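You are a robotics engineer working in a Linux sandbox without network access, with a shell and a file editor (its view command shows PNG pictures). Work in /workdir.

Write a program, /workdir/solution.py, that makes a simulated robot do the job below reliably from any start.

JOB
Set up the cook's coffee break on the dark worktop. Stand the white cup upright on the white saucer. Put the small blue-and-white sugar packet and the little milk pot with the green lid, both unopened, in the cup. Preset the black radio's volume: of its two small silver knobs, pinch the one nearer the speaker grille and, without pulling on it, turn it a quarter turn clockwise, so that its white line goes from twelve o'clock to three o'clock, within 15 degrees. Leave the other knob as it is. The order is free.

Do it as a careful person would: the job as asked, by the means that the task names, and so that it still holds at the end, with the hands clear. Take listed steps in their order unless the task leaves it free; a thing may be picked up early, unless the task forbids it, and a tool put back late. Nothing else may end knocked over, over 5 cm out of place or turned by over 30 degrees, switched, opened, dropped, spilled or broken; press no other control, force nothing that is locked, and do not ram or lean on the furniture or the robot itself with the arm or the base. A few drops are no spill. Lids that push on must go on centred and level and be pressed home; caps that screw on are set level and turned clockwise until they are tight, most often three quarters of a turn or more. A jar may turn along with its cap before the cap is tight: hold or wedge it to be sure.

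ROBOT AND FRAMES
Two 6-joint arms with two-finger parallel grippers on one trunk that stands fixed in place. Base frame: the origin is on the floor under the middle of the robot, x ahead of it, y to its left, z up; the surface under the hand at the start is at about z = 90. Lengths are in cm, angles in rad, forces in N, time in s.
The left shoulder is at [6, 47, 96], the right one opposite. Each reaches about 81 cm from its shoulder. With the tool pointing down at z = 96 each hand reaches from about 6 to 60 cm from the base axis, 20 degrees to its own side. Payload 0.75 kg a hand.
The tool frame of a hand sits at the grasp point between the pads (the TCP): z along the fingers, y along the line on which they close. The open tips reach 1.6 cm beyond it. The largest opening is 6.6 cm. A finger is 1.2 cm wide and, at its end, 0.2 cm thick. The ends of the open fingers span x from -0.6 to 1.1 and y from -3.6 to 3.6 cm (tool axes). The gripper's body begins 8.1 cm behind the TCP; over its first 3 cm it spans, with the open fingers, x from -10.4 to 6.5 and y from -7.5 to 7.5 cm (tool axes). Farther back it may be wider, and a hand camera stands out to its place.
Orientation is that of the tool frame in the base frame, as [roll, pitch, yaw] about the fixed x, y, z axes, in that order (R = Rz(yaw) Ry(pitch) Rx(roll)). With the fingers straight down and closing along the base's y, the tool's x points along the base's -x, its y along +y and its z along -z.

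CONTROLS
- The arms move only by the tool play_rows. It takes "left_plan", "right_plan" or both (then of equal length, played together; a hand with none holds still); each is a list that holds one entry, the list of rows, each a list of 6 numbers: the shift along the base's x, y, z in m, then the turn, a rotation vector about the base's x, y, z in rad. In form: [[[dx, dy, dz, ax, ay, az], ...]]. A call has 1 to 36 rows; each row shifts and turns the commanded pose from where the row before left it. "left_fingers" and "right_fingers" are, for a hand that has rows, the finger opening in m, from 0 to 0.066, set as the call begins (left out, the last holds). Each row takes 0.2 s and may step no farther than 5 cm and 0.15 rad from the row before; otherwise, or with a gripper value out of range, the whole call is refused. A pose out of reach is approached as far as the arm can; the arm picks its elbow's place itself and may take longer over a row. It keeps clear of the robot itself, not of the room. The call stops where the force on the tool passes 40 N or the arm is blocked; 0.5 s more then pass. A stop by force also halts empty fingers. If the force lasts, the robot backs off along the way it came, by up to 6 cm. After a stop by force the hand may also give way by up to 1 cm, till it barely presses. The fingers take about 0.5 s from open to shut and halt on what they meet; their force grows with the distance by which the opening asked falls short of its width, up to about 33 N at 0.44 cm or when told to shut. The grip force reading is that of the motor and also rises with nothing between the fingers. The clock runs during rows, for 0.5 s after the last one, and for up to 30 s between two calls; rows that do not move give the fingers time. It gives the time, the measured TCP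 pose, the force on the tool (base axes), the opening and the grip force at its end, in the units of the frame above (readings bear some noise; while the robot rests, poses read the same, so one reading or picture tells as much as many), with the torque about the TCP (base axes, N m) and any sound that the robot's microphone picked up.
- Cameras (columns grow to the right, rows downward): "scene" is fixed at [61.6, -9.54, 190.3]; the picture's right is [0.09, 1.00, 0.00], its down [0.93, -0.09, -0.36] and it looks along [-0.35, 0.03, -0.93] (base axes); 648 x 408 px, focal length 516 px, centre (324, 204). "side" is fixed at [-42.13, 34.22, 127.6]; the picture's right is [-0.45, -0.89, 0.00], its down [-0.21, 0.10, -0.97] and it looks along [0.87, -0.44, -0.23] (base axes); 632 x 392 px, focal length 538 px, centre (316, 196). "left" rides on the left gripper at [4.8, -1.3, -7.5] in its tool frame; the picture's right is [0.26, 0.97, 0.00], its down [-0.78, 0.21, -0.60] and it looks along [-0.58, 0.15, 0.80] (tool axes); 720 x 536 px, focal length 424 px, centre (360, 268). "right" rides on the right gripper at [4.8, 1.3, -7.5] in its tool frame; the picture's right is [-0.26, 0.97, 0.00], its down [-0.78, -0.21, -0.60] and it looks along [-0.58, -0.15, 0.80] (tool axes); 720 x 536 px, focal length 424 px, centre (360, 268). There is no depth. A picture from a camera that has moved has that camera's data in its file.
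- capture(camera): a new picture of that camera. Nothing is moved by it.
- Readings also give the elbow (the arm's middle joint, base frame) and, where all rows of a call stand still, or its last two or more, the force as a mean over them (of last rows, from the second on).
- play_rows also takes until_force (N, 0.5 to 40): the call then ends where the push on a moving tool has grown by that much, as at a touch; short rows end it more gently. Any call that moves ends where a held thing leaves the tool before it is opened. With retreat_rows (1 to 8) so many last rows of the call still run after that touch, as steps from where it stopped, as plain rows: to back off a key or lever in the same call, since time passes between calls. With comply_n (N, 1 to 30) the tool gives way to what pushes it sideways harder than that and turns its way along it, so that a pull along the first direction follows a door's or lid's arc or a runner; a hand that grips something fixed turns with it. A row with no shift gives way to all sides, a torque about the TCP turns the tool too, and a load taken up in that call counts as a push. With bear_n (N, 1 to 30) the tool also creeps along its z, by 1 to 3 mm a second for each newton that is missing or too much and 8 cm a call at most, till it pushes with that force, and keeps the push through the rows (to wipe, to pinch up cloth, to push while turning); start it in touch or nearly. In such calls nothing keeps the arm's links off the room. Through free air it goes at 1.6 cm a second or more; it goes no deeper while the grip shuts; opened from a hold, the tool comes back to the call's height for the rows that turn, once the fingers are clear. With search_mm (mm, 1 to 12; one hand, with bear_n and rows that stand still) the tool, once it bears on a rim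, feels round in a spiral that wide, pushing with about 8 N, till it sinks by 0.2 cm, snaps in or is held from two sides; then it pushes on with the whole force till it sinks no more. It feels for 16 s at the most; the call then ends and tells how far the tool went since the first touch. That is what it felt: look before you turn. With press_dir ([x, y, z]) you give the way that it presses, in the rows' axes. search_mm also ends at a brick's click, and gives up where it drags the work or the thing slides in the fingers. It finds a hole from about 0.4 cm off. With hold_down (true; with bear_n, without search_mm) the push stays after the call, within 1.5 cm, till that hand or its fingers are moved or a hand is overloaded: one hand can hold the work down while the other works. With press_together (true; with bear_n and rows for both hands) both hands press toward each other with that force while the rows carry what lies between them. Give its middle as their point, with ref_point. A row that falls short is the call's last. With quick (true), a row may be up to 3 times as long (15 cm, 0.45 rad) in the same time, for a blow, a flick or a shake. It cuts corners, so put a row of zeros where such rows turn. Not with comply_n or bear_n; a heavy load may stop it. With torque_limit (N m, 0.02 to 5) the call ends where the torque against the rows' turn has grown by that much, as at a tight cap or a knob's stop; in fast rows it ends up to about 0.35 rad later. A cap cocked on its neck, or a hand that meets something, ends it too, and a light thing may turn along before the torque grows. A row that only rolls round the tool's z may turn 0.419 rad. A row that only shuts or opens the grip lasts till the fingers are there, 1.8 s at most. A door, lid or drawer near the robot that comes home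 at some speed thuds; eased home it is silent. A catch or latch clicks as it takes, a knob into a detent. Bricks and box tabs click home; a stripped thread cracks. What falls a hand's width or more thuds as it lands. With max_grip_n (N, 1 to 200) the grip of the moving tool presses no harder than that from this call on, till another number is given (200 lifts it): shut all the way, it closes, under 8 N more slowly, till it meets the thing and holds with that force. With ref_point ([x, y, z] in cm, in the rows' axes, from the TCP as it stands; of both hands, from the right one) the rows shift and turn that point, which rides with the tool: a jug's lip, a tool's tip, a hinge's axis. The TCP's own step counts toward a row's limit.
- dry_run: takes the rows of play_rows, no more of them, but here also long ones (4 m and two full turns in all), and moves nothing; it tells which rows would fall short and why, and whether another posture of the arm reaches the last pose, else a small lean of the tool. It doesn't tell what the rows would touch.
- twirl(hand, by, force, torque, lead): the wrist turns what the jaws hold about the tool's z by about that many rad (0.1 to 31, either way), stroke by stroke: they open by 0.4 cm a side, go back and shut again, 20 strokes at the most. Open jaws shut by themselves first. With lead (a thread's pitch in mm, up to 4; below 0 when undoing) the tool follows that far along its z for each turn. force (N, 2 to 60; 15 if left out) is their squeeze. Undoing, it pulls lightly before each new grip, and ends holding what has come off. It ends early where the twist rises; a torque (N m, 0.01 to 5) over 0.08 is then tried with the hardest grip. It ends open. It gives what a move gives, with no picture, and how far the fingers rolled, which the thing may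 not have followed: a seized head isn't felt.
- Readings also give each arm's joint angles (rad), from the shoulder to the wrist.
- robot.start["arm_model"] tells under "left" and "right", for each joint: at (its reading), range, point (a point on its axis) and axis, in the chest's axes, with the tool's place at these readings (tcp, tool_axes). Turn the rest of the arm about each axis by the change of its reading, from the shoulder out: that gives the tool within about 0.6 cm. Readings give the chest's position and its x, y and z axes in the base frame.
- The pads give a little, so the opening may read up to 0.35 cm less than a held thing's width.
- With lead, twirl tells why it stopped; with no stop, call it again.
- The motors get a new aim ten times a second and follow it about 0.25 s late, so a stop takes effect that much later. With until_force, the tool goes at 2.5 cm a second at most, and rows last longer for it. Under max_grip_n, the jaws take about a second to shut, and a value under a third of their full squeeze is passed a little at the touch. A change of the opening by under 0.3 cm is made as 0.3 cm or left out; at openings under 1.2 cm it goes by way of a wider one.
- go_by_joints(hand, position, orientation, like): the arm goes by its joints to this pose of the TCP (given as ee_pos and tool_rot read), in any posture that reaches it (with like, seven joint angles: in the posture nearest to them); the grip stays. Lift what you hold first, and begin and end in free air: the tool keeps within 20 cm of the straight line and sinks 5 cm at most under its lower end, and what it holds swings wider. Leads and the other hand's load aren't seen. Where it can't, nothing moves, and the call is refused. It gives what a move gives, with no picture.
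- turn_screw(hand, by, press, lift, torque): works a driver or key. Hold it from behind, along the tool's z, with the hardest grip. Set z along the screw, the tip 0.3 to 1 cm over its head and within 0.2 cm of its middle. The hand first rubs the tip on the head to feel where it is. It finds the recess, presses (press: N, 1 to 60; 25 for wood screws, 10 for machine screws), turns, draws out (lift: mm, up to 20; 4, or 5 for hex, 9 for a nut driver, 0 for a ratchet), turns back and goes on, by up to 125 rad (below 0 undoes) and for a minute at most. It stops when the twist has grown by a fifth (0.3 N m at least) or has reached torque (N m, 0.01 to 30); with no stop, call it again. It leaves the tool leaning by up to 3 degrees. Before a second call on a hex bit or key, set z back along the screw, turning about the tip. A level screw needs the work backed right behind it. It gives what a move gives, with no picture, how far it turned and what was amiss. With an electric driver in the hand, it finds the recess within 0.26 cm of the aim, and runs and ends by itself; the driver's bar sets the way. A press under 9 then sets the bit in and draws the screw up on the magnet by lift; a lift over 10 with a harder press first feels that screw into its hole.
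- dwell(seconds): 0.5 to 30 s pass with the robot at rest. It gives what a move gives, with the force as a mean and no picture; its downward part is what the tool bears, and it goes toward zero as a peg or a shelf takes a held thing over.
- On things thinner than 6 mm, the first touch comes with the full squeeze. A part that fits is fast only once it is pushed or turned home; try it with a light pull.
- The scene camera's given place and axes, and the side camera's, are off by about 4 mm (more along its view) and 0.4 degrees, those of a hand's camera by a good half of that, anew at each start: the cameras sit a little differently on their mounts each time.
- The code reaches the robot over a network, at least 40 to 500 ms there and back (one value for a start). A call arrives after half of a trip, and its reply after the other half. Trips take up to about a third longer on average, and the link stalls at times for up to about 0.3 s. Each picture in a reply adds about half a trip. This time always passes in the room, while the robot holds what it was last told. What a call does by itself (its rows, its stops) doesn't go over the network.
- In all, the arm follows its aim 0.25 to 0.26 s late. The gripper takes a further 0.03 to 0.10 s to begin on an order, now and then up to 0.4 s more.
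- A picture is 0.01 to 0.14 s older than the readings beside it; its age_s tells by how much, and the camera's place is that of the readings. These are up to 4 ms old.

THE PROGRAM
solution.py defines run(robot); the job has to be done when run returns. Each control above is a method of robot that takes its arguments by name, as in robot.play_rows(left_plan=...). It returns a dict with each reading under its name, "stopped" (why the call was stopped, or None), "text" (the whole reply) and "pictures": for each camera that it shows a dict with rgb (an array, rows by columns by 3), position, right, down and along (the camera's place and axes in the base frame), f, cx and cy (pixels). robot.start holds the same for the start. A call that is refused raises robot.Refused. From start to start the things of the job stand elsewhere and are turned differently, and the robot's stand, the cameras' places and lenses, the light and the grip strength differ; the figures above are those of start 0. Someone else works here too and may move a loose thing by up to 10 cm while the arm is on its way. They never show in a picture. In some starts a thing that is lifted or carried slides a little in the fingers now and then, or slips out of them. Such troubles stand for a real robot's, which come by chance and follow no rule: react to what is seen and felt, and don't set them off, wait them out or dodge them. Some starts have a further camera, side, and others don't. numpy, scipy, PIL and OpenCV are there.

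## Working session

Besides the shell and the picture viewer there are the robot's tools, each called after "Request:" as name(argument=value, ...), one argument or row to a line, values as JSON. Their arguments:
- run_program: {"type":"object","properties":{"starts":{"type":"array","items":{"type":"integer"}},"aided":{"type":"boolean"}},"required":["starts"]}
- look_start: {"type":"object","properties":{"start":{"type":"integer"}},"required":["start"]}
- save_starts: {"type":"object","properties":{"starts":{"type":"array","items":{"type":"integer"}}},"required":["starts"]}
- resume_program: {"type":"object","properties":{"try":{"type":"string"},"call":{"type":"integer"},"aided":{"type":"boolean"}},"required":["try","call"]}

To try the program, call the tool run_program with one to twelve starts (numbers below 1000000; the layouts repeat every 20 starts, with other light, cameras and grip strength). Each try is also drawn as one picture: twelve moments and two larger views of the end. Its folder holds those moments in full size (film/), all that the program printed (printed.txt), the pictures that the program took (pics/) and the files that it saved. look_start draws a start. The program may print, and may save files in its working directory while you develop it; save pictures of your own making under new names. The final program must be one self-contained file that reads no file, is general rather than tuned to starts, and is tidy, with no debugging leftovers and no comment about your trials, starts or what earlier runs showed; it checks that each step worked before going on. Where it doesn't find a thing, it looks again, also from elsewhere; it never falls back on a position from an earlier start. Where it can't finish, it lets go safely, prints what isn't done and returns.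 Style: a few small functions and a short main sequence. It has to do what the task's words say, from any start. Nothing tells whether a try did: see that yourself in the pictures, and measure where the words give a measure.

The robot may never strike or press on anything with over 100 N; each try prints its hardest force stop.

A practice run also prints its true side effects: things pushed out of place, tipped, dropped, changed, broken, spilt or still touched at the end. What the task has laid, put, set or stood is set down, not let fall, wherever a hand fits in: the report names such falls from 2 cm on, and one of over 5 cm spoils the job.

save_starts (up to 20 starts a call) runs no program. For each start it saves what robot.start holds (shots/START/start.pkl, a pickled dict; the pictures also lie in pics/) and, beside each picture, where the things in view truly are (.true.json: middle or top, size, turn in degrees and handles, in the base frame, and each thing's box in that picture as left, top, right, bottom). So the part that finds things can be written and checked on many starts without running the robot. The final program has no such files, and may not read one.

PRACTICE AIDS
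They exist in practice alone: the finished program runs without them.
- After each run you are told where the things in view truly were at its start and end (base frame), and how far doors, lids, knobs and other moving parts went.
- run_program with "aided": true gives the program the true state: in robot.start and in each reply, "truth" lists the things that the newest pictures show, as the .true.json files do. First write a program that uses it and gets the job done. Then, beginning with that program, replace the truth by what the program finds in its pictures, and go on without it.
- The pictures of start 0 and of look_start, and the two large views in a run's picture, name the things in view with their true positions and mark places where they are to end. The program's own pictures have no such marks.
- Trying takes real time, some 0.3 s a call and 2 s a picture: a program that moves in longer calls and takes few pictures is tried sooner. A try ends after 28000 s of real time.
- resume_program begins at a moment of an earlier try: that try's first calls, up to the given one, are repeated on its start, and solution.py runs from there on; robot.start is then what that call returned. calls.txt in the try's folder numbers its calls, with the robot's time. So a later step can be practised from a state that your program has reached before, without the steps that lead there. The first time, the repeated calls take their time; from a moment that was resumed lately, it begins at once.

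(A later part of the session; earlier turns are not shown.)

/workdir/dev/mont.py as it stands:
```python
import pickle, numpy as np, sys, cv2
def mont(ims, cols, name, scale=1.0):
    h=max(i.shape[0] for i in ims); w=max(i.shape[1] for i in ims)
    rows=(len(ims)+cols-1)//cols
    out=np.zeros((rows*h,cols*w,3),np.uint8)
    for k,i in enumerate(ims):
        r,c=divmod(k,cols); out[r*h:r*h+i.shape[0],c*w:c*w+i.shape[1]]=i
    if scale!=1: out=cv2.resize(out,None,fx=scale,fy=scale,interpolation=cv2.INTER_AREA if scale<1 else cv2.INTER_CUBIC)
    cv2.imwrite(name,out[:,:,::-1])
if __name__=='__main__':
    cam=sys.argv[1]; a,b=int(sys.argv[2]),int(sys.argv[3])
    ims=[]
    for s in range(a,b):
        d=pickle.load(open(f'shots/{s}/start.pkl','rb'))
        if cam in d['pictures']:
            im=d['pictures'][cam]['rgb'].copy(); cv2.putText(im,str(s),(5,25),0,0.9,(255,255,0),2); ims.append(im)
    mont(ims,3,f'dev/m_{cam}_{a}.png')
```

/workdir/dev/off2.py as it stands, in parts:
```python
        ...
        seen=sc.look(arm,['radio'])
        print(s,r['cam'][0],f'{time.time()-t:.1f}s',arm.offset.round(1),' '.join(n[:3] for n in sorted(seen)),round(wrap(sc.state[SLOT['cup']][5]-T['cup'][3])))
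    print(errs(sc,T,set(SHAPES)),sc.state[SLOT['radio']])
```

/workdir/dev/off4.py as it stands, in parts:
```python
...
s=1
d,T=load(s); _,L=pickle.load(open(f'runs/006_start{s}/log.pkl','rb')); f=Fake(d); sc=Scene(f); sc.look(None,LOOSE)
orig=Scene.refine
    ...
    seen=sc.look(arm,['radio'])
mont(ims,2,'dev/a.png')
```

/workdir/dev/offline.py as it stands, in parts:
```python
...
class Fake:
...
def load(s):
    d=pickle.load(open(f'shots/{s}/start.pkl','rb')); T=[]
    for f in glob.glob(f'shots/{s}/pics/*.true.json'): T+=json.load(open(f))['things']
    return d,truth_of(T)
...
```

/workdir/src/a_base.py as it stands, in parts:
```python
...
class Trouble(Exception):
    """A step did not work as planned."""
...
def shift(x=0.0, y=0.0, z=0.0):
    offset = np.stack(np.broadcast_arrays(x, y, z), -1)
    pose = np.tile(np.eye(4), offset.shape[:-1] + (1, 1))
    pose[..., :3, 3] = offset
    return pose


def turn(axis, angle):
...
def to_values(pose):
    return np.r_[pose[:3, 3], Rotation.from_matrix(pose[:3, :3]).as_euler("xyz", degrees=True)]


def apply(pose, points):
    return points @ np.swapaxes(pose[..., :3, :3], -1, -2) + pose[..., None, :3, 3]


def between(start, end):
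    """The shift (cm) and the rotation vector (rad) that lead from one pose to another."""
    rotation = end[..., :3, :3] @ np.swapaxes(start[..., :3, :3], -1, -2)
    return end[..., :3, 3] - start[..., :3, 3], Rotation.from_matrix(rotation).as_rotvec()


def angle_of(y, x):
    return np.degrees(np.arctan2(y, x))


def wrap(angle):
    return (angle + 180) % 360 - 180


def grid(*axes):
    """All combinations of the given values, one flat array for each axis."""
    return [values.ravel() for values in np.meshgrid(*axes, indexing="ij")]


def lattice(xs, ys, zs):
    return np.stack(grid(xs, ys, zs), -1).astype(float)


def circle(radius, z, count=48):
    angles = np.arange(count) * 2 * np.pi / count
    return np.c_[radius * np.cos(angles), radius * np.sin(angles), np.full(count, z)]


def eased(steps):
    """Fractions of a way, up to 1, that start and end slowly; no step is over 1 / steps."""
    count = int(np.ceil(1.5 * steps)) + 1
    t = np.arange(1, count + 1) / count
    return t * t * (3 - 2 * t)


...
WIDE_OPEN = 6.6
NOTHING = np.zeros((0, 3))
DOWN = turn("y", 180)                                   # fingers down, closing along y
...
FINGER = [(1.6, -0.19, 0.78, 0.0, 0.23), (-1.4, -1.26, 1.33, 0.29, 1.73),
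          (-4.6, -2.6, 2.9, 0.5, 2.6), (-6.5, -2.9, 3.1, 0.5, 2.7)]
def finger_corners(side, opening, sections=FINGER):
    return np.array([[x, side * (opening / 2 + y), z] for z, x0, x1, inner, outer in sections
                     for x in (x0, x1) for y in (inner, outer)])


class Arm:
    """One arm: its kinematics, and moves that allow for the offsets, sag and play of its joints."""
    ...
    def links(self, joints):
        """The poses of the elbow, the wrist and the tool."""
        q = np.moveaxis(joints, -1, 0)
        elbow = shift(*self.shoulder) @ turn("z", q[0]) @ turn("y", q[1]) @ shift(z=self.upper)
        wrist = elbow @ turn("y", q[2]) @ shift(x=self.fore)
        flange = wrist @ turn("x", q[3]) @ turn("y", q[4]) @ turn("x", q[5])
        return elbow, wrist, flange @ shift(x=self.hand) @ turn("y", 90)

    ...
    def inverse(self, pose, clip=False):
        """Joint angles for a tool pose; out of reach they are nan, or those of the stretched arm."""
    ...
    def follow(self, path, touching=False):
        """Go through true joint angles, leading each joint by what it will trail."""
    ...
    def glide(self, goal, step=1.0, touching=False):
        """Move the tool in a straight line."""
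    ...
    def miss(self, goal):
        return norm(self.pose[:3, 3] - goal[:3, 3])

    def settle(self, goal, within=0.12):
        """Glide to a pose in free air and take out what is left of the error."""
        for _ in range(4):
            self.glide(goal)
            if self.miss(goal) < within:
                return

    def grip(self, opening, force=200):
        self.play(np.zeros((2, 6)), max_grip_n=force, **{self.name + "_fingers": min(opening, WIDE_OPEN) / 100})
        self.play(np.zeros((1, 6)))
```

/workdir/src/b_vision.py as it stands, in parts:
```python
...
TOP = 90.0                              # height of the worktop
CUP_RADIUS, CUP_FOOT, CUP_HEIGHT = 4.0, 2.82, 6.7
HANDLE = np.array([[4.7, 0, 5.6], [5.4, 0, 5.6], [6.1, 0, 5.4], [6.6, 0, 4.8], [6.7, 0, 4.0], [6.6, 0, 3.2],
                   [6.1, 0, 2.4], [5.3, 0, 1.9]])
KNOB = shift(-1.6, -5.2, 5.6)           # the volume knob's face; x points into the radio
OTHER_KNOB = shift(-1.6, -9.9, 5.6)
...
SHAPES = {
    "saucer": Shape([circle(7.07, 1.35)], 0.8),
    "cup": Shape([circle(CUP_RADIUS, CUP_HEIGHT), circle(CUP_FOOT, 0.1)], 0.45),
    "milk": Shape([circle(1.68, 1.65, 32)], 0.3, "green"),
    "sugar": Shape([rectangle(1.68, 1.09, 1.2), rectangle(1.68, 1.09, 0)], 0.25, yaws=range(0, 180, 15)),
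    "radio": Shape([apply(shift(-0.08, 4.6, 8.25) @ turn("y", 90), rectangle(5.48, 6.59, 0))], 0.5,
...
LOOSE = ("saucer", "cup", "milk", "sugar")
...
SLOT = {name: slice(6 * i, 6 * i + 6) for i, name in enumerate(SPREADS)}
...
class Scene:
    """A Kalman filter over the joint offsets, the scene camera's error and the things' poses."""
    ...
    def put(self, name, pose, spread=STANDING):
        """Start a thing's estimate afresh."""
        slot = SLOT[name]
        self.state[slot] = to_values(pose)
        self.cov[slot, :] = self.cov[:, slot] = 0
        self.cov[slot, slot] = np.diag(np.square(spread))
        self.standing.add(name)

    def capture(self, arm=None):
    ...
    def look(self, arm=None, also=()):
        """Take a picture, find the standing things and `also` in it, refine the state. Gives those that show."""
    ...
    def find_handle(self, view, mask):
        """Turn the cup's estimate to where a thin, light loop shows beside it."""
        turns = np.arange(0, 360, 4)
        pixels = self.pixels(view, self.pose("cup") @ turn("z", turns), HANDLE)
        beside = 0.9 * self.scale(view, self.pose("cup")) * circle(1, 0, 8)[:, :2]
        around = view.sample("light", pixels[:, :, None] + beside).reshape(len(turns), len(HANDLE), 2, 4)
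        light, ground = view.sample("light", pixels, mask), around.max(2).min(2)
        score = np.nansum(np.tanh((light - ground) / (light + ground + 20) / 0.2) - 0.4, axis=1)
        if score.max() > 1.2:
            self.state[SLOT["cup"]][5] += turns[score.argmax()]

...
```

```bash
cd /workdir && sed -i 's/if score.max() > 1.2:/if score.max() > 0.7:/' src/b_vision.py && cat > src/c_plan.py <<'E'


# ---------------------------------------------------------------- keeping clear

# Upright blocks on the worktop: the thing in whose frame they stand, middle x, y, half sides, rounding, height.
BLOCKS = {
    "saucer": ("saucer", 0, 0, 0, 0, 7.1, 1.8),
    "cup": ("cup", 0, 0, 0, 0, CUP_RADIUS, CUP_HEIGHT),
    "handle": ("cup", 5.4, 0, 1.1, 0, 0.6, 6.1),
    "milk": ("milk", 0, 0, 0, 0, 1.8, 1.7),
    "sugar": ("sugar", 0, 0, 1.7, 1.1, 0, 1.2),
    "radio": ("radio", 4.3, 0, 4.3, 13, 0, 16.4),
    "radio's handle": ("radio", 4.3, 0, 1.5, 12, 0, 19.4),
    "knob": ("radio", -0.8, KNOB[1, 3], 0.8, 1.35, 0, 7),
    "other knob": ("radio", -0.8, OTHER_KNOB[1, 3], 0.8, 1.35, 0, 7),
    "back of the worktop": ("radio", 42.5, 0, 40, 200, 0, 30),
}
HAND = np.concatenate([lattice([-3.5, 0, 3.5], np.linspace(-7.5, 7.5, 7), [-7.5, -10.3]),   # the fingers' rail
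                       lattice([6.5], [-2.6, 0, 2.6], [-7, -9.5]),                          # the camera
                       lattice([-7, -9.5, -12], [-2.5, 0, 2.5], [-8, -13]),                 # the block opposite
                       lattice([-4, 0, 4], [-4, 0, 4], [-14, -18, -22])])                   # the wrist
FOREARM = lattice([-15, -10, -5], [-3.5, 3.5], [-3.5, 3.5])
LOWEST, HIGHEST = np.array([[-120, -95, -66, -150, 20, -165], [120, 62, 70, 150, 121, 165]])


def free_space(scene, points, ignore=()):
    """How far each point is from the nearest block."""
    least = np.full(points.shape[:-1], 99.0)
    for part, (name, x, y, half_x, half_y, rounding, height) in BLOCKS.items():
        if name in scene.standing and part not in ignore:
            local = apply(inv(scene.pose(name) @ shift(x, y)), points)
            beside = norm(np.maximum(abs(local[..., :2]) - [half_x, half_y], 0), axis=-1) - rounding
            least = np.minimum(least, np.hypot(np.maximum(beside, 0), np.maximum(local[..., 2] - height, 0)))
    return least


def clearance(scene, arm, joints, opening, ignore=(), load=NOTHING):
    """The least gap between the arm and the room; with something to ignore, fingers and load may be low."""
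    _, wrist, tool = arm.links(joints)
    sections = np.concatenate([np.linspace(a, b, 3, endpoint=False) for a, b in zip(FINGER, FINGER[1:])])
    front = np.r_[finger_corners(-1, opening, sections), finger_corners(1, opening, sections), load]
    points = np.concatenate([apply(tool, np.r_[front, HAND]), apply(wrist, FOREARM)], axis=-2)
    heights = points[..., len(front) if ignore else 0:, 2] - TOP
    return np.minimum(free_space(scene, points, ignore).min(-1), heights.min(-1))


def rate(scene, arm, poses, opening, ignore=(), load=NOTHING, least_gap=0.5, ample_gap=2.5):
    """How good each series of tool poses is: by its tightest gap and the joints' comfort; -inf if it won't do."""
    joints = arm.inverse(poses) - arm.offset
    fit = ((joints > LOWEST) & (joints < HIGHEST)).all((-2, -1))
    fit &= (abs(np.diff(joints, axis=-2)) < 90).all((-2, -1))
    joints = joints[fit]
    gap = clearance(scene, arm, joints + arm.offset, opening, ignore, load).min(-1)
    strain = 0.03 * np.maximum(-50 - joints[..., 2], 0) + 0.004 * abs(joints[..., 3]) + 0.002 * abs(joints[..., 5])
    score = np.full(fit.shape, -np.inf)
    score[fit] = np.where(gap > least_gap, np.minimum(gap, ample_gap) - strain.max(-1), -np.inf)
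    return score


def best_of(candidates, scores):
    """The best score and its candidate."""
    return scores.max(), candidates.reshape(-1, *candidates.shape[scores.ndim:])[scores.argmax()]


def travel(scene, arm, goal, margin=2.5):
    """Go to a tool pose by the joints, on the least bent way that keeps clear."""
    start, end = arm.joints, arm.inverse(goal)
    if np.isnan(end).any():
        raise Trouble(f"a pose is out of the {arm.name} arm's reach")
    bends = np.random.default_rng(0).normal(size=(400, 2, 1, 6)) * [12, 20, 20, 15, 20, 20]
    bends *= np.linspace(0, 1, len(bends))[:, None, None, None] ** 0.7
    low, high = (pick.reduce([start, end, limit]) for pick, limit in ((np.minimum, LOWEST), (np.maximum, HIGHEST)))

    def way(bend, t):
        sway = 4 * t * (1 - t) * (bend[..., 0, :, :] + (1 - 2 * t) * bend[..., 1, :, :])
        return np.clip(start + t * (end - start) + sway, low, high)

    t = np.linspace(0, 1, 25)[:, None]
    ends = clearance(scene, arm, np.array([start, end]), arm.opening, load=arm.load) - 0.2
    needed = np.minimum(margin, np.minimum(ends[0] + 6 * t, ends[1] + 6 * (1 - t)))[:, 0]
    for batch in np.split(bends, 16):
        clear = (clearance(scene, arm, way(batch, t), arm.opening, load=arm.load) > needed).all(-1)
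        if clear.any():
            bend = batch[clear.argmax()]
            steps = 24 * (abs(np.diff(way(bend, t), axis=0)) / [4.5, 5, 6, 9, 8, 9]).max()
            return arm.follow(way(bend, eased(steps)[:, None]))
    raise Trouble(f"the {arm.name} arm has no clear way")


# ---------------------------------------------------------------- grasps

class Item:
    """How to hold a small thing, and how deep the fingertips then fit into the cup."""

    def __init__(self, width, grip_height, overlap, yaws, depth):
        self.width, self.depth = width, depth
        yaw, lean = grid(yaws, np.arange(-45, 46, 7.5))
        self.grasps = shift(z=grip_height) @ turn("z", yaw) @ turn("y", lean) @ DOWN @ shift(-0.3, 0, overlap - 1.6)
        self.costs = 0.03 * abs(lean)


ITEMS = {"sugar": Item(2.2, 0.85, 0.45, (0, 180), 3.7), "milk": Item(3.6, 1.4, 0.7, range(0, 360, 15), 2.5)}
HOVER = 7.0                             # how far back along the fingers a grasp begins
PLAY = 2.6                              # how much wider than a thing the fingers come down on it
CARRY_HEIGHT = 3.0
CUP_BODY = np.r_[SHAPES["cup"].points[::4], HANDLE[::2]]


def approach(grasps):
    return grasps[..., None, :, :] @ shift(z=[0, -3, -HOVER])


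def plan_pick(scene, arm, name):
    """The score of the best grasp on a small thing, and that grasp in the thing's frame."""
    item = ITEMS[name]
    scores = rate(scene, arm, approach(scene.pose(name) @ item.grasps), item.width + PLAY, (name,))
    return best_of(item.grasps, scores - item.costs)


def plan_drop(scene, arm, name, cup):
    """The score of the best upright pose of the tool in a cup at that place, and that pose."""
    poses = cup @ shift(z=CUP_HEIGHT - ITEMS[name].depth + 1.6) @ turn("z", np.arange(0, 360, 10)) @ DOWN
    return best_of(poses, rate(scene, arm, approach(poses), ITEMS[name].width + 1, ("cup", "handle"), least_gap=1))


def carry_way(start, end, t):
    """The cup's poses between two places at the carrying height; it stays upright."""
    first, last = (angle_of(pose[..., 1, 0], pose[..., 0, 0])[..., None] for pose in (start, end))
    x, y = (start[..., k, 3, None] * (1 - t) + end[..., k, 3, None] * t for k in (0, 1))
    return shift(x, y, TOP + CARRY_HEIGHT) @ turn("z", first + t * wrap(last - first))


def plan_carry(scene, arm, place):
    """The best score, pinch on the rim (in the cup's frame) and end pose, to carry the cup to a place."""
    cup, best = scene.pose("cup"), (-np.inf, None, None)
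    side, flip, lean = grid(np.arange(60, 301, 15), (0, 180), (-35, -25, -12, 0, 12, 25, 35))
    pinches = (turn("z", side - 90) @ shift(0, 3.7, CUP_HEIGHT - 1.2) @ turn("x", -10) @ turn("z", flip)
               @ turn("y", lean) @ DOWN @ shift(-0.3, 0, -0.6))
    scores = rate(scene, arm, approach(cup @ pinches), PLAY, ("cup",), ample_gap=2) - 0.03 * abs(lean)
    turns = np.arange(-120, 121, 20)
    ends = place @ turn("z", to_values(cup)[5] - to_values(place)[5] + turns)
    ways = np.concatenate([carry_way(cup, ends, np.linspace(0, 1, 6)), ends[:, None]], axis=1)
    for pinch, score in zip(pinches[np.isfinite(scores)], scores[np.isfinite(scores)]):
        poses = np.concatenate([ways @ pinch, ends[:, None] @ pinch @ shift(z=-HOVER)], axis=1)
        on_the_way = rate(scene, arm, poses, PLAY, ("cup", "handle", "saucer"), apply(inv(pinch), CUP_BODY))
        total, end = best_of(ends, score + on_the_way - 0.002 * abs(turns))
        if total > best[0]:
            best = total, pinch, end
    return best
E
cat > src/d_job.py <<'E'


# ---------------------------------------------------------------- looking round

def park(scene, arm):
    goal = shift(26, arm.shoulder[1], TOP + 23) @ DOWN
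    if arm.miss(goal) > 4:
        travel(scene, arm, goal)


def look_round(scene, arm, target, also=()):
    """Look at a point on the worktop from a few poses that are high and near the robot."""
    for distance, height, wish in ((17, 22, 0), (14, 20, 50), (22, 19, -35)):
        bearing, back = grid(np.arange(-80, 81, 5), np.arange(-3, 22, 3))
        poses = shift(*target[:2], TOP) @ turn("z", bearing) @ shift(-distance - back, 0, height) @ DOWN
        scores = rate(scene, arm, poses[:, None], WIDE_OPEN, least_gap=5, ample_gap=5)
        scores[poses[:, 0, 3] > 32] = -np.inf
        score, pose = best_of(poses, scores - 0.03 * abs(bearing + wish * np.sign(arm.shoulder[1])) - 0.1 * abs(back))
        if np.isfinite(score):
            travel(scene, arm, pose, margin=5)
            scene.look(arm, also)
    park(scene, arm)


def survey(scene, names):
    """Find these things and the radio, and learn the arms' offsets."""
    for arm in scene.arms:
        park(scene, arm)
    scene.look(None, names)
    places = [scene.pose(name)[:3, 3] for name in scene.standing] or [np.array([42, 0, TOP])]
    for arm in scene.arms:
        look_round(scene, arm, np.mean(places, axis=0), (*names, "radio"))
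    missing = {*names, "radio"} - scene.standing
    if missing:
        raise Trouble(f"not found: {', '.join(sorted(missing))}")


def watch(scene, arm, name):
    """Check with the hand's camera that a thing is still where the plan has it."""
    before = scene.pose(name)
    if name not in scene.look(arm):
        raise Trouble(f"the {name} is not where it was")
    way, rotation = between(before, scene.pose(name))
    if norm(way) > 1.5 or norm(rotation) > 0.3:
        raise Trouble(f"the {name} has moved")


# ---------------------------------------------------------------- handling

def take(scene, arm, name, grasp, width, force):
    """Come down on a thing along the fingers, looking on the way, and grip it."""
    for other in scene.arms:
        if other is not arm:
            park(scene, other)
    travel(scene, arm, scene.pose(name) @ grasp @ shift(z=-HOVER))
    watch(scene, arm, name)
    arm.grip(width + PLAY)
    arm.settle(scene.pose(name) @ grasp @ shift(z=-3.5))
    watch(scene, arm, name)
    arm.settle(scene.pose(name) @ grasp)
    scene.capture(arm)
    arm.grip(0, force)
    print(name, "gripped", arm.opening)
    if abs(arm.opening - width) > 0.7:
        raise Trouble(f"the grip on the {name} missed")


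def back_off(arm):
    arm.glide(arm.pose @ shift(z=-HOVER), step=1.5)


def put_in_cup(scene, name):
    item = ITEMS[name]
    picks = {arm: plan_pick(scene, arm, name) for arm in scene.arms}
    totals = {arm: picks[arm][0] + plan_drop(scene, arm, name, scene.pose("cup"))[0] for arm in scene.arms}
    arm = max(totals, key=totals.get)
    if not np.isfinite(totals[arm]):
        bring_cup_near(scene, max(picks, key=lambda arm: picks[arm][0]))
        return put_in_cup(scene, name)
    take(scene, arm, name, picks[arm][1], item.width, force=6)
    arm.load = apply(inv(arm.pose) @ scene.pose(name), np.r_[circle(2.1, 1.8, 8), circle(2.1, 0, 8)])
    scene.standing.remove(name)
    back_off(arm)
    drop = inv(scene.pose("cup")) @ plan_drop(scene, arm, name, scene.pose("cup"))[1]
    travel(scene, arm, scene.pose("cup") @ drop @ shift(z=-HOVER - 1))
    watch(scene, arm, "cup")
    arm.settle(scene.pose("cup") @ drop @ shift(z=-item.depth - 1.5))
    scene.capture(arm)
    arm.settle(scene.pose("cup") @ drop)
    scene.capture(arm)
    arm.grip(arm.opening + 0.7)
    arm.load = NOTHING
    back_off(arm)
    arm.grip(WIDE_OPEN)
    scene.look(arm)


def move_cup(scene, places):
    """Carry the cup by its rim to the best of these places. Tells whether any arm can."""
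    plans = [(*plan_carry(scene, arm, place), arm) for place in places for arm in scene.arms]
    score, pinch, end, arm = max(plans, key=lambda plan: plan[0], default=(-np.inf, None, None, None))
    if not np.isfinite(score):
        return False
    take(scene, arm, "cup", pinch, 0.4, force=200)
    start = scene.pose("cup")
    pinch = inv(start) @ arm.pose
    arm.load = apply(inv(pinch), CUP_BODY)
    scene.standing.remove("cup")
    arm.glide(shift(z=CARRY_HEIGHT) @ start @ pinch, step=0.6)
    scene.capture(arm)
    arm.follow(arm.inverse(carry_way(start, end, eased(norm(between(start, end)[0]) / 2 + 4)) @ pinch))
    scene.look(arm)
    arm.settle(shift(z=1.2) @ end @ pinch)
    arm.glide(shift(z=-0.4) @ end @ pinch, step=0.3, touching=True)
    scene.capture(arm)
    arm.grip(1.2)
    arm.grip(PLAY)
    arm.load = NOTHING
    scene.put("cup", end, [0.6, 0.6, 0.03, 0.2, 0.2, 5])
    back_off(arm)
    arm.grip(WIDE_OPEN)
    scene.capture(arm)
    return True


def bring_cup_near(scene, arm):
    """Stand the cup on a free spot nearby over which this arm can work upright."""
    nearest = min(scene.pose(name)[0, 3] for name in scene.standing)
    spots = shift(*grid(nearest + np.arange(0, 14, 1.5), np.arange(-30, 31, 1.5)), TOP)
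    gaps = free_space(scene, spots[:, :3, 3], ("cup", "handle"))
    spots = spots[(gaps > 8) & (norm(spots[:, :2, 3] - arm.shoulder[:2], axis=1) < 54.5)]
    spots = spots[norm(spots[:, :2, 3] - scene.pose("cup")[:2, 3], axis=1).argsort()]
    if not move_cup(scene, spots[:12:2]):
        raise Trouble("no arm can bring the cup within the other's reach")


def stand_on_saucer(scene):
    seat = scene.pose("saucer") @ shift(z=0.5)
    if not move_cup(scene, [seat]):
        bring_cup_near(scene, min(scene.arms, key=lambda arm: norm(arm.shoulder - seat[:3, 3])))
        move_cup(scene, [scene.pose("saucer") @ shift(z=0.5)])
    scene.standing.discard("saucer")


def run(robot):
    scene = Scene(robot)
    survey(scene, LOOSE)
    put_in_cup(scene, "sugar")
    put_in_cup(scene, "milk")
    stand_on_saucer(scene)
    for arm in scene.arms:
        park(scene, arm)
    scene.capture()
E
cat > dev/debug.py <<'E'


# ======== development only
import pickle as _pickle, traceback as _tb, time as _time, inspect as _inspect
np.set_printoptions(precision=2, suppress=True, linewidth=200)
class _Logged:
    def __init__(s, robot):
        s._r, s.start, s.Refused, s.log, s.n, s.truth, s.clock = robot, robot.start, robot.Refused, [], 0, robot.start.get("truth"), 0
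    def __getattr__(s, name):
        f = getattr(s._r, name)
        def call(**kw):
            r = f(**kw); s.n += 1
            stack = [x.function for x in _inspect.stack()[1:9]]
            s.log.append((name, kw, r, stack)); s.clock = r.get("clock", s.clock)
            if r.get("truth"): s.truth = r["truth"]
            if r.get("stopped"): print(f"[{s.n}] STOPPED {r['stopped']} in {stack[:5]}")
            return r
        return call
_look = Scene.look
def _look2(self, arm=None, *a, **k):
    seen = _look(self, arm, *a, **k)
    print(f"[{self.robot.n} {self.robot.clock:.0f}s] look {arm.name if arm else 'scene'} {_inspect.stack()[1].function}:", ' '.join(f"{n[:3]}{self.state[SLOT[n]][[0,1,5]].round(1)}" for n in sorted(seen)))
    return seen
Scene.look = _look2
_settle = Arm.settle
def _settle2(self, goal, *a, **k):
    n = self.robot.n; _settle(self, goal, *a, **k)
    print(f"[{self.robot.n}] settle {self.name} {self.robot.n - n} calls, off {self.pose[:3,3] - goal[:3,3]} at {goal[:3,3].round(1)}")
Arm.settle = _settle2
_run = run
def run(robot):
    r = _Logged(robot); t = _time.process_time()
    try:
        _run(r)
    except Exception:
        print(_tb.format_exc())
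    print(f"END calls {r.n} clock {r.clock:.0f} cpu {_time.process_time() - t:.0f}")
    _pickle.dump((robot.start, r.log), open("log.pkl", "wb"))
E
cat > dev/build.sh <<'E'
#!/bin/bash
cd /workdir; cat src/[a-z]_*.py > solution.py
[ "$1" = debug ] && cat dev/debug.py >> solution.py
python -c "import ast;ast.parse(open('solution.py').read())" && wc -l solution.py
E
chmod +x dev/build.sh; dev/build.sh debug
cat > dev/plan_test.py <<'E'
import sys; sys.path.insert(0,'dev')
from offline import *
exec(open('src/c_plan.py').read()+open('src/d_job.py').read())
for s in range(int(sys.argv[1]),int(sys.argv[2])):
    d,T=load(s); sc=Scene(Fake(d))
    for n,p in T.items(): sc.put(n,shift(*p[:3])@turn('z',p[3]))
    t=time.time(); out=[]
    for n in ITEMS:
        for a in sc.arms:
            sco,g=plan_pick(sc,a,n); dr=plan_drop(sc,a,n,sc.pose('cup'))[0]
            out.append(f'{n[0]}{a.name[0]}:{sco:.1f}({np.degrees(np.arccos(-g[2,2])):.0f})/{dr:.1f}')
    sc.standing-={'milk','sugar'}
    for a in sc.arms:
        sco,g,e=plan_carry(sc,a,sc.pose('saucer')@shift(z=.5)); out.append(f'c{a.name[0]}:{sco:.1f}'+(f'({np.degrees(np.arccos(-g[2,2])):.0f})' if g is not None else ''))
    print(s,' '.join(out).replace('-inf','X'),f'{time.time()-t:.1f}s')
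E
python dev/plan_test.py 0 20
```

```text
850 solution.py
0 sl:2.4(0)/2.4 sr:X(45)/X ml:1.8(15)/2.4 mr:X(45)/X cl:3.0(36) cr:X 0.2s
1 sl:X(45)/2.5 sr:2.3(8)/X ml:1.3(8)/2.5 mr:0.5(38)/X cl:X cr:3.6(27) 0.4s
2 sl:X(45)/X sr:1.7(23)/2.5 ml:-0.6(45)/X mr:2.0(0)/2.5 cl:X cr:4.3(10) 0.8s
3 sl:2.3(0)/2.3 sr:1.5(23)/X ml:2.4(0)/2.3 mr:1.0(45)/X cl:3.8(16) cr:X 0.2s
4 sl:2.3(0)/2.5 sr:X(45)/X ml:0.3(30)/2.5 mr:X(45)/X cl:3.6(27) cr:X 0.3s
5 sl:X(45)/X sr:1.2(8)/X ml:2.2(8)/X mr:2.3(8)/X cl:X cr:3.0(36) 0.2s
6 sl:1.0(8)/2.5 sr:X(45)/X ml:2.0(8)/2.5 mr:X(45)/X cl:3.7(16) cr:X 0.3s
7 sl:X(45)/2.4 sr:2.5(0)/X ml:-1.1(45)/2.2 mr:X(45)/X cl:X cr:4.1(10) 0.4s
8 sl:X(45)/X sr:1.9(0)/X ml:X(45)/X mr:2.5(0)/X cl:X cr:4.2(10) 0.4s
9 sl:X(45)/X sr:1.7(23)/X ml:1.2(38)/X mr:2.5(0)/X cl:X cr:3.2(36) 0.1s
10 sl:2.3(0)/2.5 sr:1.5(23)/X ml:1.5(15)/2.5 mr:X(45)/X cl:3.9(16) cr:X 0.4s
11 sl:X(45)/X sr:1.5(30)/X ml:X(45)/X mr:0.0(23)/X cl:X cr:4.2(10) 0.5s
12 sl:X(45)/X sr:2.4(0)/X ml:-0.8(45)/X mr:2.2(8)/X cl:X cr:3.6(27) 0.3s
13 sl:2.3(0)/2.5 sr:1.0(38)/X ml:2.5(0)/2.5 mr:1.3(38)/X cl:3.1(36) cr:X 0.2s
14 sl:2.3(0)/2.5 sr:2.0(15)/X ml:X(45)/2.5 mr:X(45)/X cl:X cr:3.0(36) 0.2s
15 sl:X(45)/X sr:2.5(0)/X ml:X(45)/X mr:1.9(8)/X cl:X cr:3.7(16) 0.3s
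16 sl:1.4(30)/X sr:2.4(0)/X ml:X(45)/X mr:2.5(0)/X cl:X cr:4.2(10) 0.5s
17 sl:X(45)/2.2 sr:2.4(0)/X ml:0.6(38)/2.1 mr:1.9(8)/X cl:X cr:4.2(10) 0.6s
18 sl:X(45)/X sr:2.4(0)/X ml:X(45)/X mr:2.5(0)/X cl:X cr:4.3(10) 0.5s
19 sl:-0.2(30)/X sr:2.4(0)/X ml:X(45)/X mr:1.5(15)/X cl:X cr:3.5(27) 0.3s
```

```bash
cd /workdir && python - <<'E'
p='src/c_plan.py'; s=open(p).read()
s=s.replace('''lattice([-7, -9.5, -12], [-2.5, 0, 2.5], [-8, -13]),                 # the block opposite''','''lattice([-7, -10.5], [-2.5, 0, 2.5], [-8]),                          # the block opposite
                       lattice([-7, -12], [-2.5, 0, 2.5], [-11, -13]),''')
old=s[s.index("def clearance("):s.index("def rate(")]
new='''def finger_points(opening, count=3):
    sections = np.concatenate([np.linspace(a, b, count, endpoint=False) for a, b in zip(FINGER, FINGER[1:])])
    return np.r_[finger_corners(-1, opening, sections), finger_corners(1, opening, sections)]


def clearance(scene, arm, joints, opening, ignore=(), load=NOTHING):
    """The least gap between the arm and the room; with something to ignore, fingers and load may be low."""
    _, wrist, tool = arm.links(joints)
    front = np.r_[finger_points(opening), load]
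    points = np.concatenate([apply(tool, np.r_[front, HAND]), apply(wrist, FOREARM)], axis=-2)
    heights = points[..., len(front) if ignore else 0:, 2] - TOP
    return np.minimum(free_space(scene, points, ignore).min(-1), heights.min(-1))


'''
s=s.replace(old,new)
old=s[s.index("class Item:"):s.index("HOVER = ")]
new='''class Item:
    """A small thing for the cup: its width, the grasps on it (in its frame) and what their leaning costs."""

    def __init__(self, width, grip_height, overlap, yaws):
        self.width = width
        yaw, lean = grid(yaws, np.arange(-45, 46, 7.5))
        self.grasps = shift(z=grip_height) @ turn("z", yaw) @ turn("y", lean) @ DOWN @ shift(-0.3, 0, overlap - 1.6)
        self.costs = 0.03 * abs(lean)


ITEMS = {"sugar": Item(2.2, 0.85, 0.45, (0, 180)), "milk": Item(3.4, 1.4, 0.7, range(0, 360, 15))}
'''
s=s.replace(old,new)
old=s[s.index("def plan_pick("):s.index("def carry_way(")]
new='''def plan_pick(scene, arm, name, ignore=()):
    """The score of the best grasp on a small thing, and that grasp in the thing's frame."""
    item = ITEMS[name]
    scores = rate(scene, arm, approach(scene.pose(name) @ item.grasps), item.width + PLAY, (name, *ignore))
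    return best_of(item.grasps, scores - item.costs)


def plan_drop(scene, arm, name, grasp):
    """The score of the best tool pose (in the cup's frame) to let a thing go from, deep and clear of the wall."""
    width, leans = ITEMS[name].width + RELEASE, np.arange(-24, 25, 8)
    side, height = grid(np.arange(-2, 2.1, 0.2), np.arange(4, 7.1, 0.2))
    poses = shift(side, 0, height) @ turn("y", leans)[:, None] @ DOWN
    x, y, z = np.moveaxis(apply(poses, np.r_[finger_points(width, 9), apply(inv(grasp), SHAPES[name].points)]), -1, 0)
    gaps = np.maximum(CUP_INSIDE - WALL_SLOPE * (CUP_HEIGHT - z) - np.hypot(x, y), z - CUP_HEIGHT - 0.2).min(-1)
    depths = np.where(gaps > 0.1, 0.3 * gaps - height, -np.inf)
    poses = turn("z", np.arange(0, 360, 10))[:, None] @ poses[np.arange(len(leans)), depths.argmax(1)]
    scores = rate(scene, arm, approach(scene.pose("cup") @ poses), width, ("cup", "handle"), least_gap=1)
    return best_of(poses, scores + depths.max(1) - depths.max() - 0.02 * abs(leans))


'''
s=s.replace(old,new)
s=s.replace('''CARRY_HEIGHT = 3.0
''','''RELEASE = 0.4                           # how much wider than a thing they open in the cup
CARRY_HEIGHT = 3.0
''')
open(p,'w').write(s)
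p='src/b_vision.py'; s=open(p).read()
s=s.replace('''CUP_RADIUS, CUP_FOOT, CUP_HEIGHT = 4.0, 2.82, 6.7
''','''CUP_RADIUS, CUP_INSIDE, CUP_FOOT, CUP_HEIGHT = 4.0, 3.65, 2.82, 6.7
WALL_SLOPE = (CUP_RADIUS - CUP_FOOT) / CUP_HEIGHT
''')
open(p,'w').write(s)
p='dev/plan_test.py'; s=open(p).read()
s=s.replace("dr=plan_drop(sc,a,n,sc.pose('cup'))[0]","dr,dp=plan_drop(sc,a,n,g)").replace("/{dr:.1f}'","/{dr:.1f}'+(f'({np.degrees(np.arccos(-dp[2,2])):.0f},{dp[2,3]:.1f})' if dr>-9 else '')")
s=s.replace("            out.append(f'{n[0]}","            if sco>-9: out.append(f'{n[0]}")
open(p,'w').write(s)
E
python dev/plan_test.py 0 20
```

```text
0 sl:2.4(0)/2.3(8,4.8) ml:1.8(15)/2.5(0,6.0) cl:3.0(36) cr:X 0.4s
1 sr:2.3(8)/1.0(24,5.8) ml:1.4(8)/2.5(0,6.0) mr:0.6(38)/1.5(24,6.4) cl:X cr:3.6(27) 0.5s
2 sr:1.7(23)/2.3(8,4.8) ml:-0.6(45)/1.6(16,6.2) mr:2.0(0)/2.5(0,6.0) cl:X cr:4.3(10) 1.0s
3 sl:2.3(0)/2.1(8,4.8) sr:1.5(23)/X ml:2.4(0)/2.3(0,6.0) mr:1.0(45)/X cl:3.8(16) cr:X 0.4s
4 sl:2.3(0)/2.3(8,4.8) ml:0.3(30)/2.5(0,6.0) cl:3.6(27) cr:X 0.5s
5 sr:1.2(8)/X ml:2.2(8)/1.3(24,6.4) mr:2.3(8)/X cl:X cr:3.0(36) 0.3s
6 sl:1.0(8)/2.3(8,4.8) ml:2.0(8)/2.5(0,6.0) cl:3.7(16) cr:X 0.5s
7 sr:2.5(0)/1.5(16,5.2) ml:-0.6(15)/2.2(0,6.0) cl:X cr:4.1(10) 0.7s
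8 sr:1.9(0)/1.8(16,5.2) mr:2.5(0)/2.0(16,6.2) cl:X cr:4.2(10) 0.6s
9 sr:1.8(23)/X ml:1.2(38)/X mr:2.5(0)/X cl:X cr:3.4(27) 0.2s
10 sl:2.3(0)/2.3(8,4.8) sr:1.5(23)/X ml:1.6(8)/2.5(0,6.0) cl:3.9(16) cr:X 0.6s
11 sr:1.5(30)/1.8(16,5.2) mr:0.0(23)/1.9(16,6.2) cl:X cr:4.2(10) 0.7s
12 sr:2.4(0)/0.8(24,5.8) ml:-0.7(45)/2.0(16,6.2) mr:2.2(8)/1.3(24,6.4) cl:X cr:3.6(27) 0.5s
13 sl:2.3(0)/2.3(8,4.8) sr:1.0(38)/X ml:2.5(0)/2.5(0,6.0) mr:1.3(38)/X cl:3.1(36) cr:X 0.4s
14 sl:2.3(0)/2.3(8,4.8) sr:2.0(15)/X ml:-0.3(15)/2.5(0,6.0) cl:X cr:3.0(36) 0.4s
15 sr:2.5(0)/1.0(24,5.8) mr:1.9(8)/1.6(24,6.4) cl:X cr:3.7(16) 0.5s
16 sl:1.4(30)/1.7(16,5.2) sr:2.4(0)/1.7(16,5.2) mr:2.5(0)/1.8(16,6.2) cl:X cr:4.2(10) 0.7s
17 sr:2.4(0)/1.8(16,5.2) ml:0.6(38)/2.1(8,6.2) mr:1.9(8)/2.0(16,6.2) cl:X cr:4.2(10) 0.8s
18 sr:2.4(0)/2.1(8,5.0) mr:2.5(0)/2.1(8,6.2) cl:X cr:4.3(10) 0.7s
19 sl:-0.2(30)/1.8(16,5.2) sr:2.4(0)/0.5(24,5.8) mr:1.6(15)/X cl:X cr:3.5(27) 0.4s
```

```bash
cd /workdir && python - <<'E'
p='src/d_job.py'; s=open(p).read()
s=s.replace('''picks[arm][0] + plan_drop(scene, arm, name, scene.pose("cup"))[0] for''','''picks[arm][0] + plan_drop(scene, arm, name, picks[arm][1])[0] for''')
s=s.replace('''    drop = inv(scene.pose("cup")) @ plan_drop(scene, arm, name, scene.pose("cup"))[1]
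''','''    drop = plan_drop(scene, arm, name, picks[arm][1])[1]
''')
s=s.replace("shift(z=-item.depth - 1.5)","shift(z=-4.5)")
open(p,'w').write(s)
E
dev/build.sh debug
```

```text
864 solution.py
```

Request:
run_program(
  starts=[3],
  aided=true,
)

```text
start 3: the program ran to its end; ended at 101 s after 61 calls; force stops 0; side effects: none; picture: runs/008_start3/film.png
truly, at the start (base frame, cm): coffee cup middle [44.1, 24.1, 93.3], turned 147.0 degrees; saucer by the waffle iron middle [34.6, -6.3, 90.9], turned -170.0 degrees; sugar cube pack middle [30.8, 11.8, 90.6], turned -132.0 degrees; milk portion middle [40.8, 13.9, 90.8], turned 86.0 degrees; radio volume knob middle [54.1, 9.8, 95.6], turned to 0.0 degrees (shut 0.0, open 270.0); radio middle [59.2, 15.0, 99.6], turned -90.0 degrees; radio tuning knob middle [54.1, 5.1, 95.6], turned to 0.0 degrees (shut 0.0, open 270.0); kettle switch middle [57.9, -26.0, 93.8], turned to 0.0 degrees (shut 0.0, open 14.0); far cupboard left drawer middle [46.0, 34.5, 76.4], slid to 0.0 (shut 0.0, open 39.0); kettle lid middle [68.9, -27.3, 111.5], turned to -0.0 degrees (shut 0.0, open 82.0)
truly, at the end (base frame, cm): coffee cup middle [44.2, 24.2, 93.3], turned 150.0 degrees; saucer by the waffle iron middle [34.6, -6.3, 90.9], turned -170.0 degrees; sugar cube pack middle [45.9, 23.7, 91.2], turned -139.0 degrees; milk portion middle [36.2, 21.7, 90.8], turned 85.0 degrees; radio volume knob middle [54.1, 9.8, 95.6], turned to 0.0 degrees (shut 0.0, open 270.0); radio tuning knob middle [54.1, 5.1, 95.6], turned to 0.0 degrees (shut 0.0, open 270.0); radio middle [59.2, 15.0, 99.6], turned -90.0 degrees; radio cord middle [61.3, -2.4, 91.3]; far cupboard left drawer middle [46.0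, 34.5, 76.4], slid to 0.0 (shut 0.0, open 39.0); radio plug middle [70.0, -7.0, 92.1], turned -89.0 degrees; far cupboard right drawer middle [46.0, -24.1, 76.4], slid to 0.0 (shut 0.0, open 39.0); kettle switch middle [57.9, -26.0, 93.8], turned to 0.0 degrees (shut 0.0, open 14.0)
truly, parts that move: radio volume knob turns from 0 (shut) to 270 (open) degrees: 0 at the start, 0 to 0 on the way, 0 at the end; radio tuning knob turns from 0 (shut) to 270 (open) degrees: 0 at the start, 0 to 0 on the way, 0 at the end; kettle switch turns from 0 (shut) to 14 (open) degrees: 0 at the start, 0 to 0 on the way, 0 at the end; far cupboard left drawer slides from 0 (shut) to 390 (open) mm: 0 at the start, 0 to 0 on the way, 0 at the end; kettle lid turns from 0 (shut) to 82 (open) degrees: -0 at the start, -0 to -0 on the way, -0 at the end; far cupboard right drawer slides from 0 (shut) to 390 (open) mm: 0 at the start, 0 to 0 on the way, 0 at the end
[5 5s] look scene survey: cup[ 46.2  23.1 149. ] mil[41.6 13.7  4.2] sau[35.4 -6.5  6.5] sug[31.6 11.7 47.1]
[7 19s] look left look_round: cup[ 45.7  23.  148.6] mil[41.2 13.7  3.1] rad[55.3 14.8 -0.2] sau[35.  -6.5  7.4] sug[31.2 11.6 47.2]
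[9 22s] look left look_round: cup[ 45.7  23.1 506.1] mil[41.2 13.7  2.9] rad[55.3 14.9 -0.2] sau[35.  -6.4  8.2] sug[31.2 11.6 47.1]
[11 27s] look left look_round: cup[ 45.8  23.2 507.9] mil[41.2 13.8  3.1] rad[55.3 14.9  0.1] sau[35.  -6.3  8. ] sug[31.2 11.7 47.3]
[14 39s] look right look_round: cup[ 45.7  23.1 509.5] mil[41.1 13.7  2.9] rad[55.2 14.8 -0.2] sau[34.9 -6.4  6.9] sug[31.1 11.6 47.1]
[16 40s] look right look_round: cup[ 45.7  23.1 509.5] mil[41.1 13.7  3.2] rad[55.2 14.8 -0.1] sau[34.9 -6.5  6.8] sug[31.1 11.6 47.1]
[18 42s] look right look_round: cup[ 45.6  23.  508.4] mil[41.  13.6  3.2] rad[55.1 14.7 -0.2] sau[34.8 -6.5  6.6] sug[31.  11.6 46.9]
[21 55s] look left watch: sug[31.  11.6 47.1]
[27] settle left 4 calls, off [ 0.12 -0.23  0.32] at [30.8 11.4 95.5]
[28 62s] look left watch: sug[31.  11.6 47.1]
[30] settle left 2 calls, off [-0.09 -0.06 -0.03] at [30.8 11.3 92. ]
sugar gripped 2.16
[36 73s] look left watch: cup[ 45.8  23.  508.5] mil[41.1 13.6  3.2]
[40] settle left 4 calls, off [0.09 0.23 0.22] at [45.6 22.8 99.2]
[45] settle left 4 calls, off [ 0.13 -0.05  0.19] at [46.1 23.2 94.8]
[52 91s] look left put_in_cup: cup[ 45.9  23.1 508.9] mil[41.2 13.6  4.4] sau[34.9 -6.5  6.5]
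[54 94s] look left watch: mil[41.1 13.7  3.6] sau[34.8 -6.5  6.5]
[60] settle left 4 calls, off [ 0.04 -0.07  0.16] at [41.  13.4 95.8]
[61 101s] look left watch: sau[34.8 -6.5  6.5]
Traceback (most recent call last):
  File "solution.py", line 860, in run
    _run(r)
    ~~~~^^^
  File "solution.py", line 822, in run
    put_in_cup(scene, "milk")
    ~~~~~~~~~~^^^^^^^^^^^^^^^
  File "solution.py", line 753, in put_in_cup
    take(scene, arm, name, picks[arm][1], item.width, force=6)
    ~~~~^^^^^^^^^^^^^^^^^^^^^^^^^^^^^^^^^^^^^^^^^^^^^^^^^^^^^^
  File "solution.py", line 732, in take
    watch(scene, arm, name)
    ~~~~~^^^^^^^^^^^^^^^^^^
  File "solution.py", line 715, in watch
    raise Trouble(f"the {name} is not where it was")
<run_path>.Trouble: the milk is not where it was

END calls 61 clock 101 cpu 10
```

```bash
cd /workdir && cat > dev/pics.py <<'E'
import sys,pickle,glob; sys.path.insert(0,'dev')
from mont import *
run=sorted(glob.glob(f'runs/{sys.argv[1]}*'))[0]; start,log=pickle.load(open(run+'/log.pkl','rb'))
a,b=int(sys.argv[2]),int(sys.argv[3]); scale=float(sys.argv[4]) if len(sys.argv)>4 else .5
ims=[]
for i,(n,kw,r,st) in enumerate(log,1):
    if n=='capture' and a<=i<=b:
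        im=r['pictures'][kw['camera']]['rgb'].copy(); cv2.putText(im,f'{i} '+'/'.join(s for s in st[:4] if s not in('capture','look','_look2','run')),(5,25),0,0.8,(255,255,0),2); ims.append(im)
mont(ims,min(len(ims),int(2.01/scale)),'dev/a.png',scale)
E
python dev/pics.py 008 6 61
```

```text
(no output)
```

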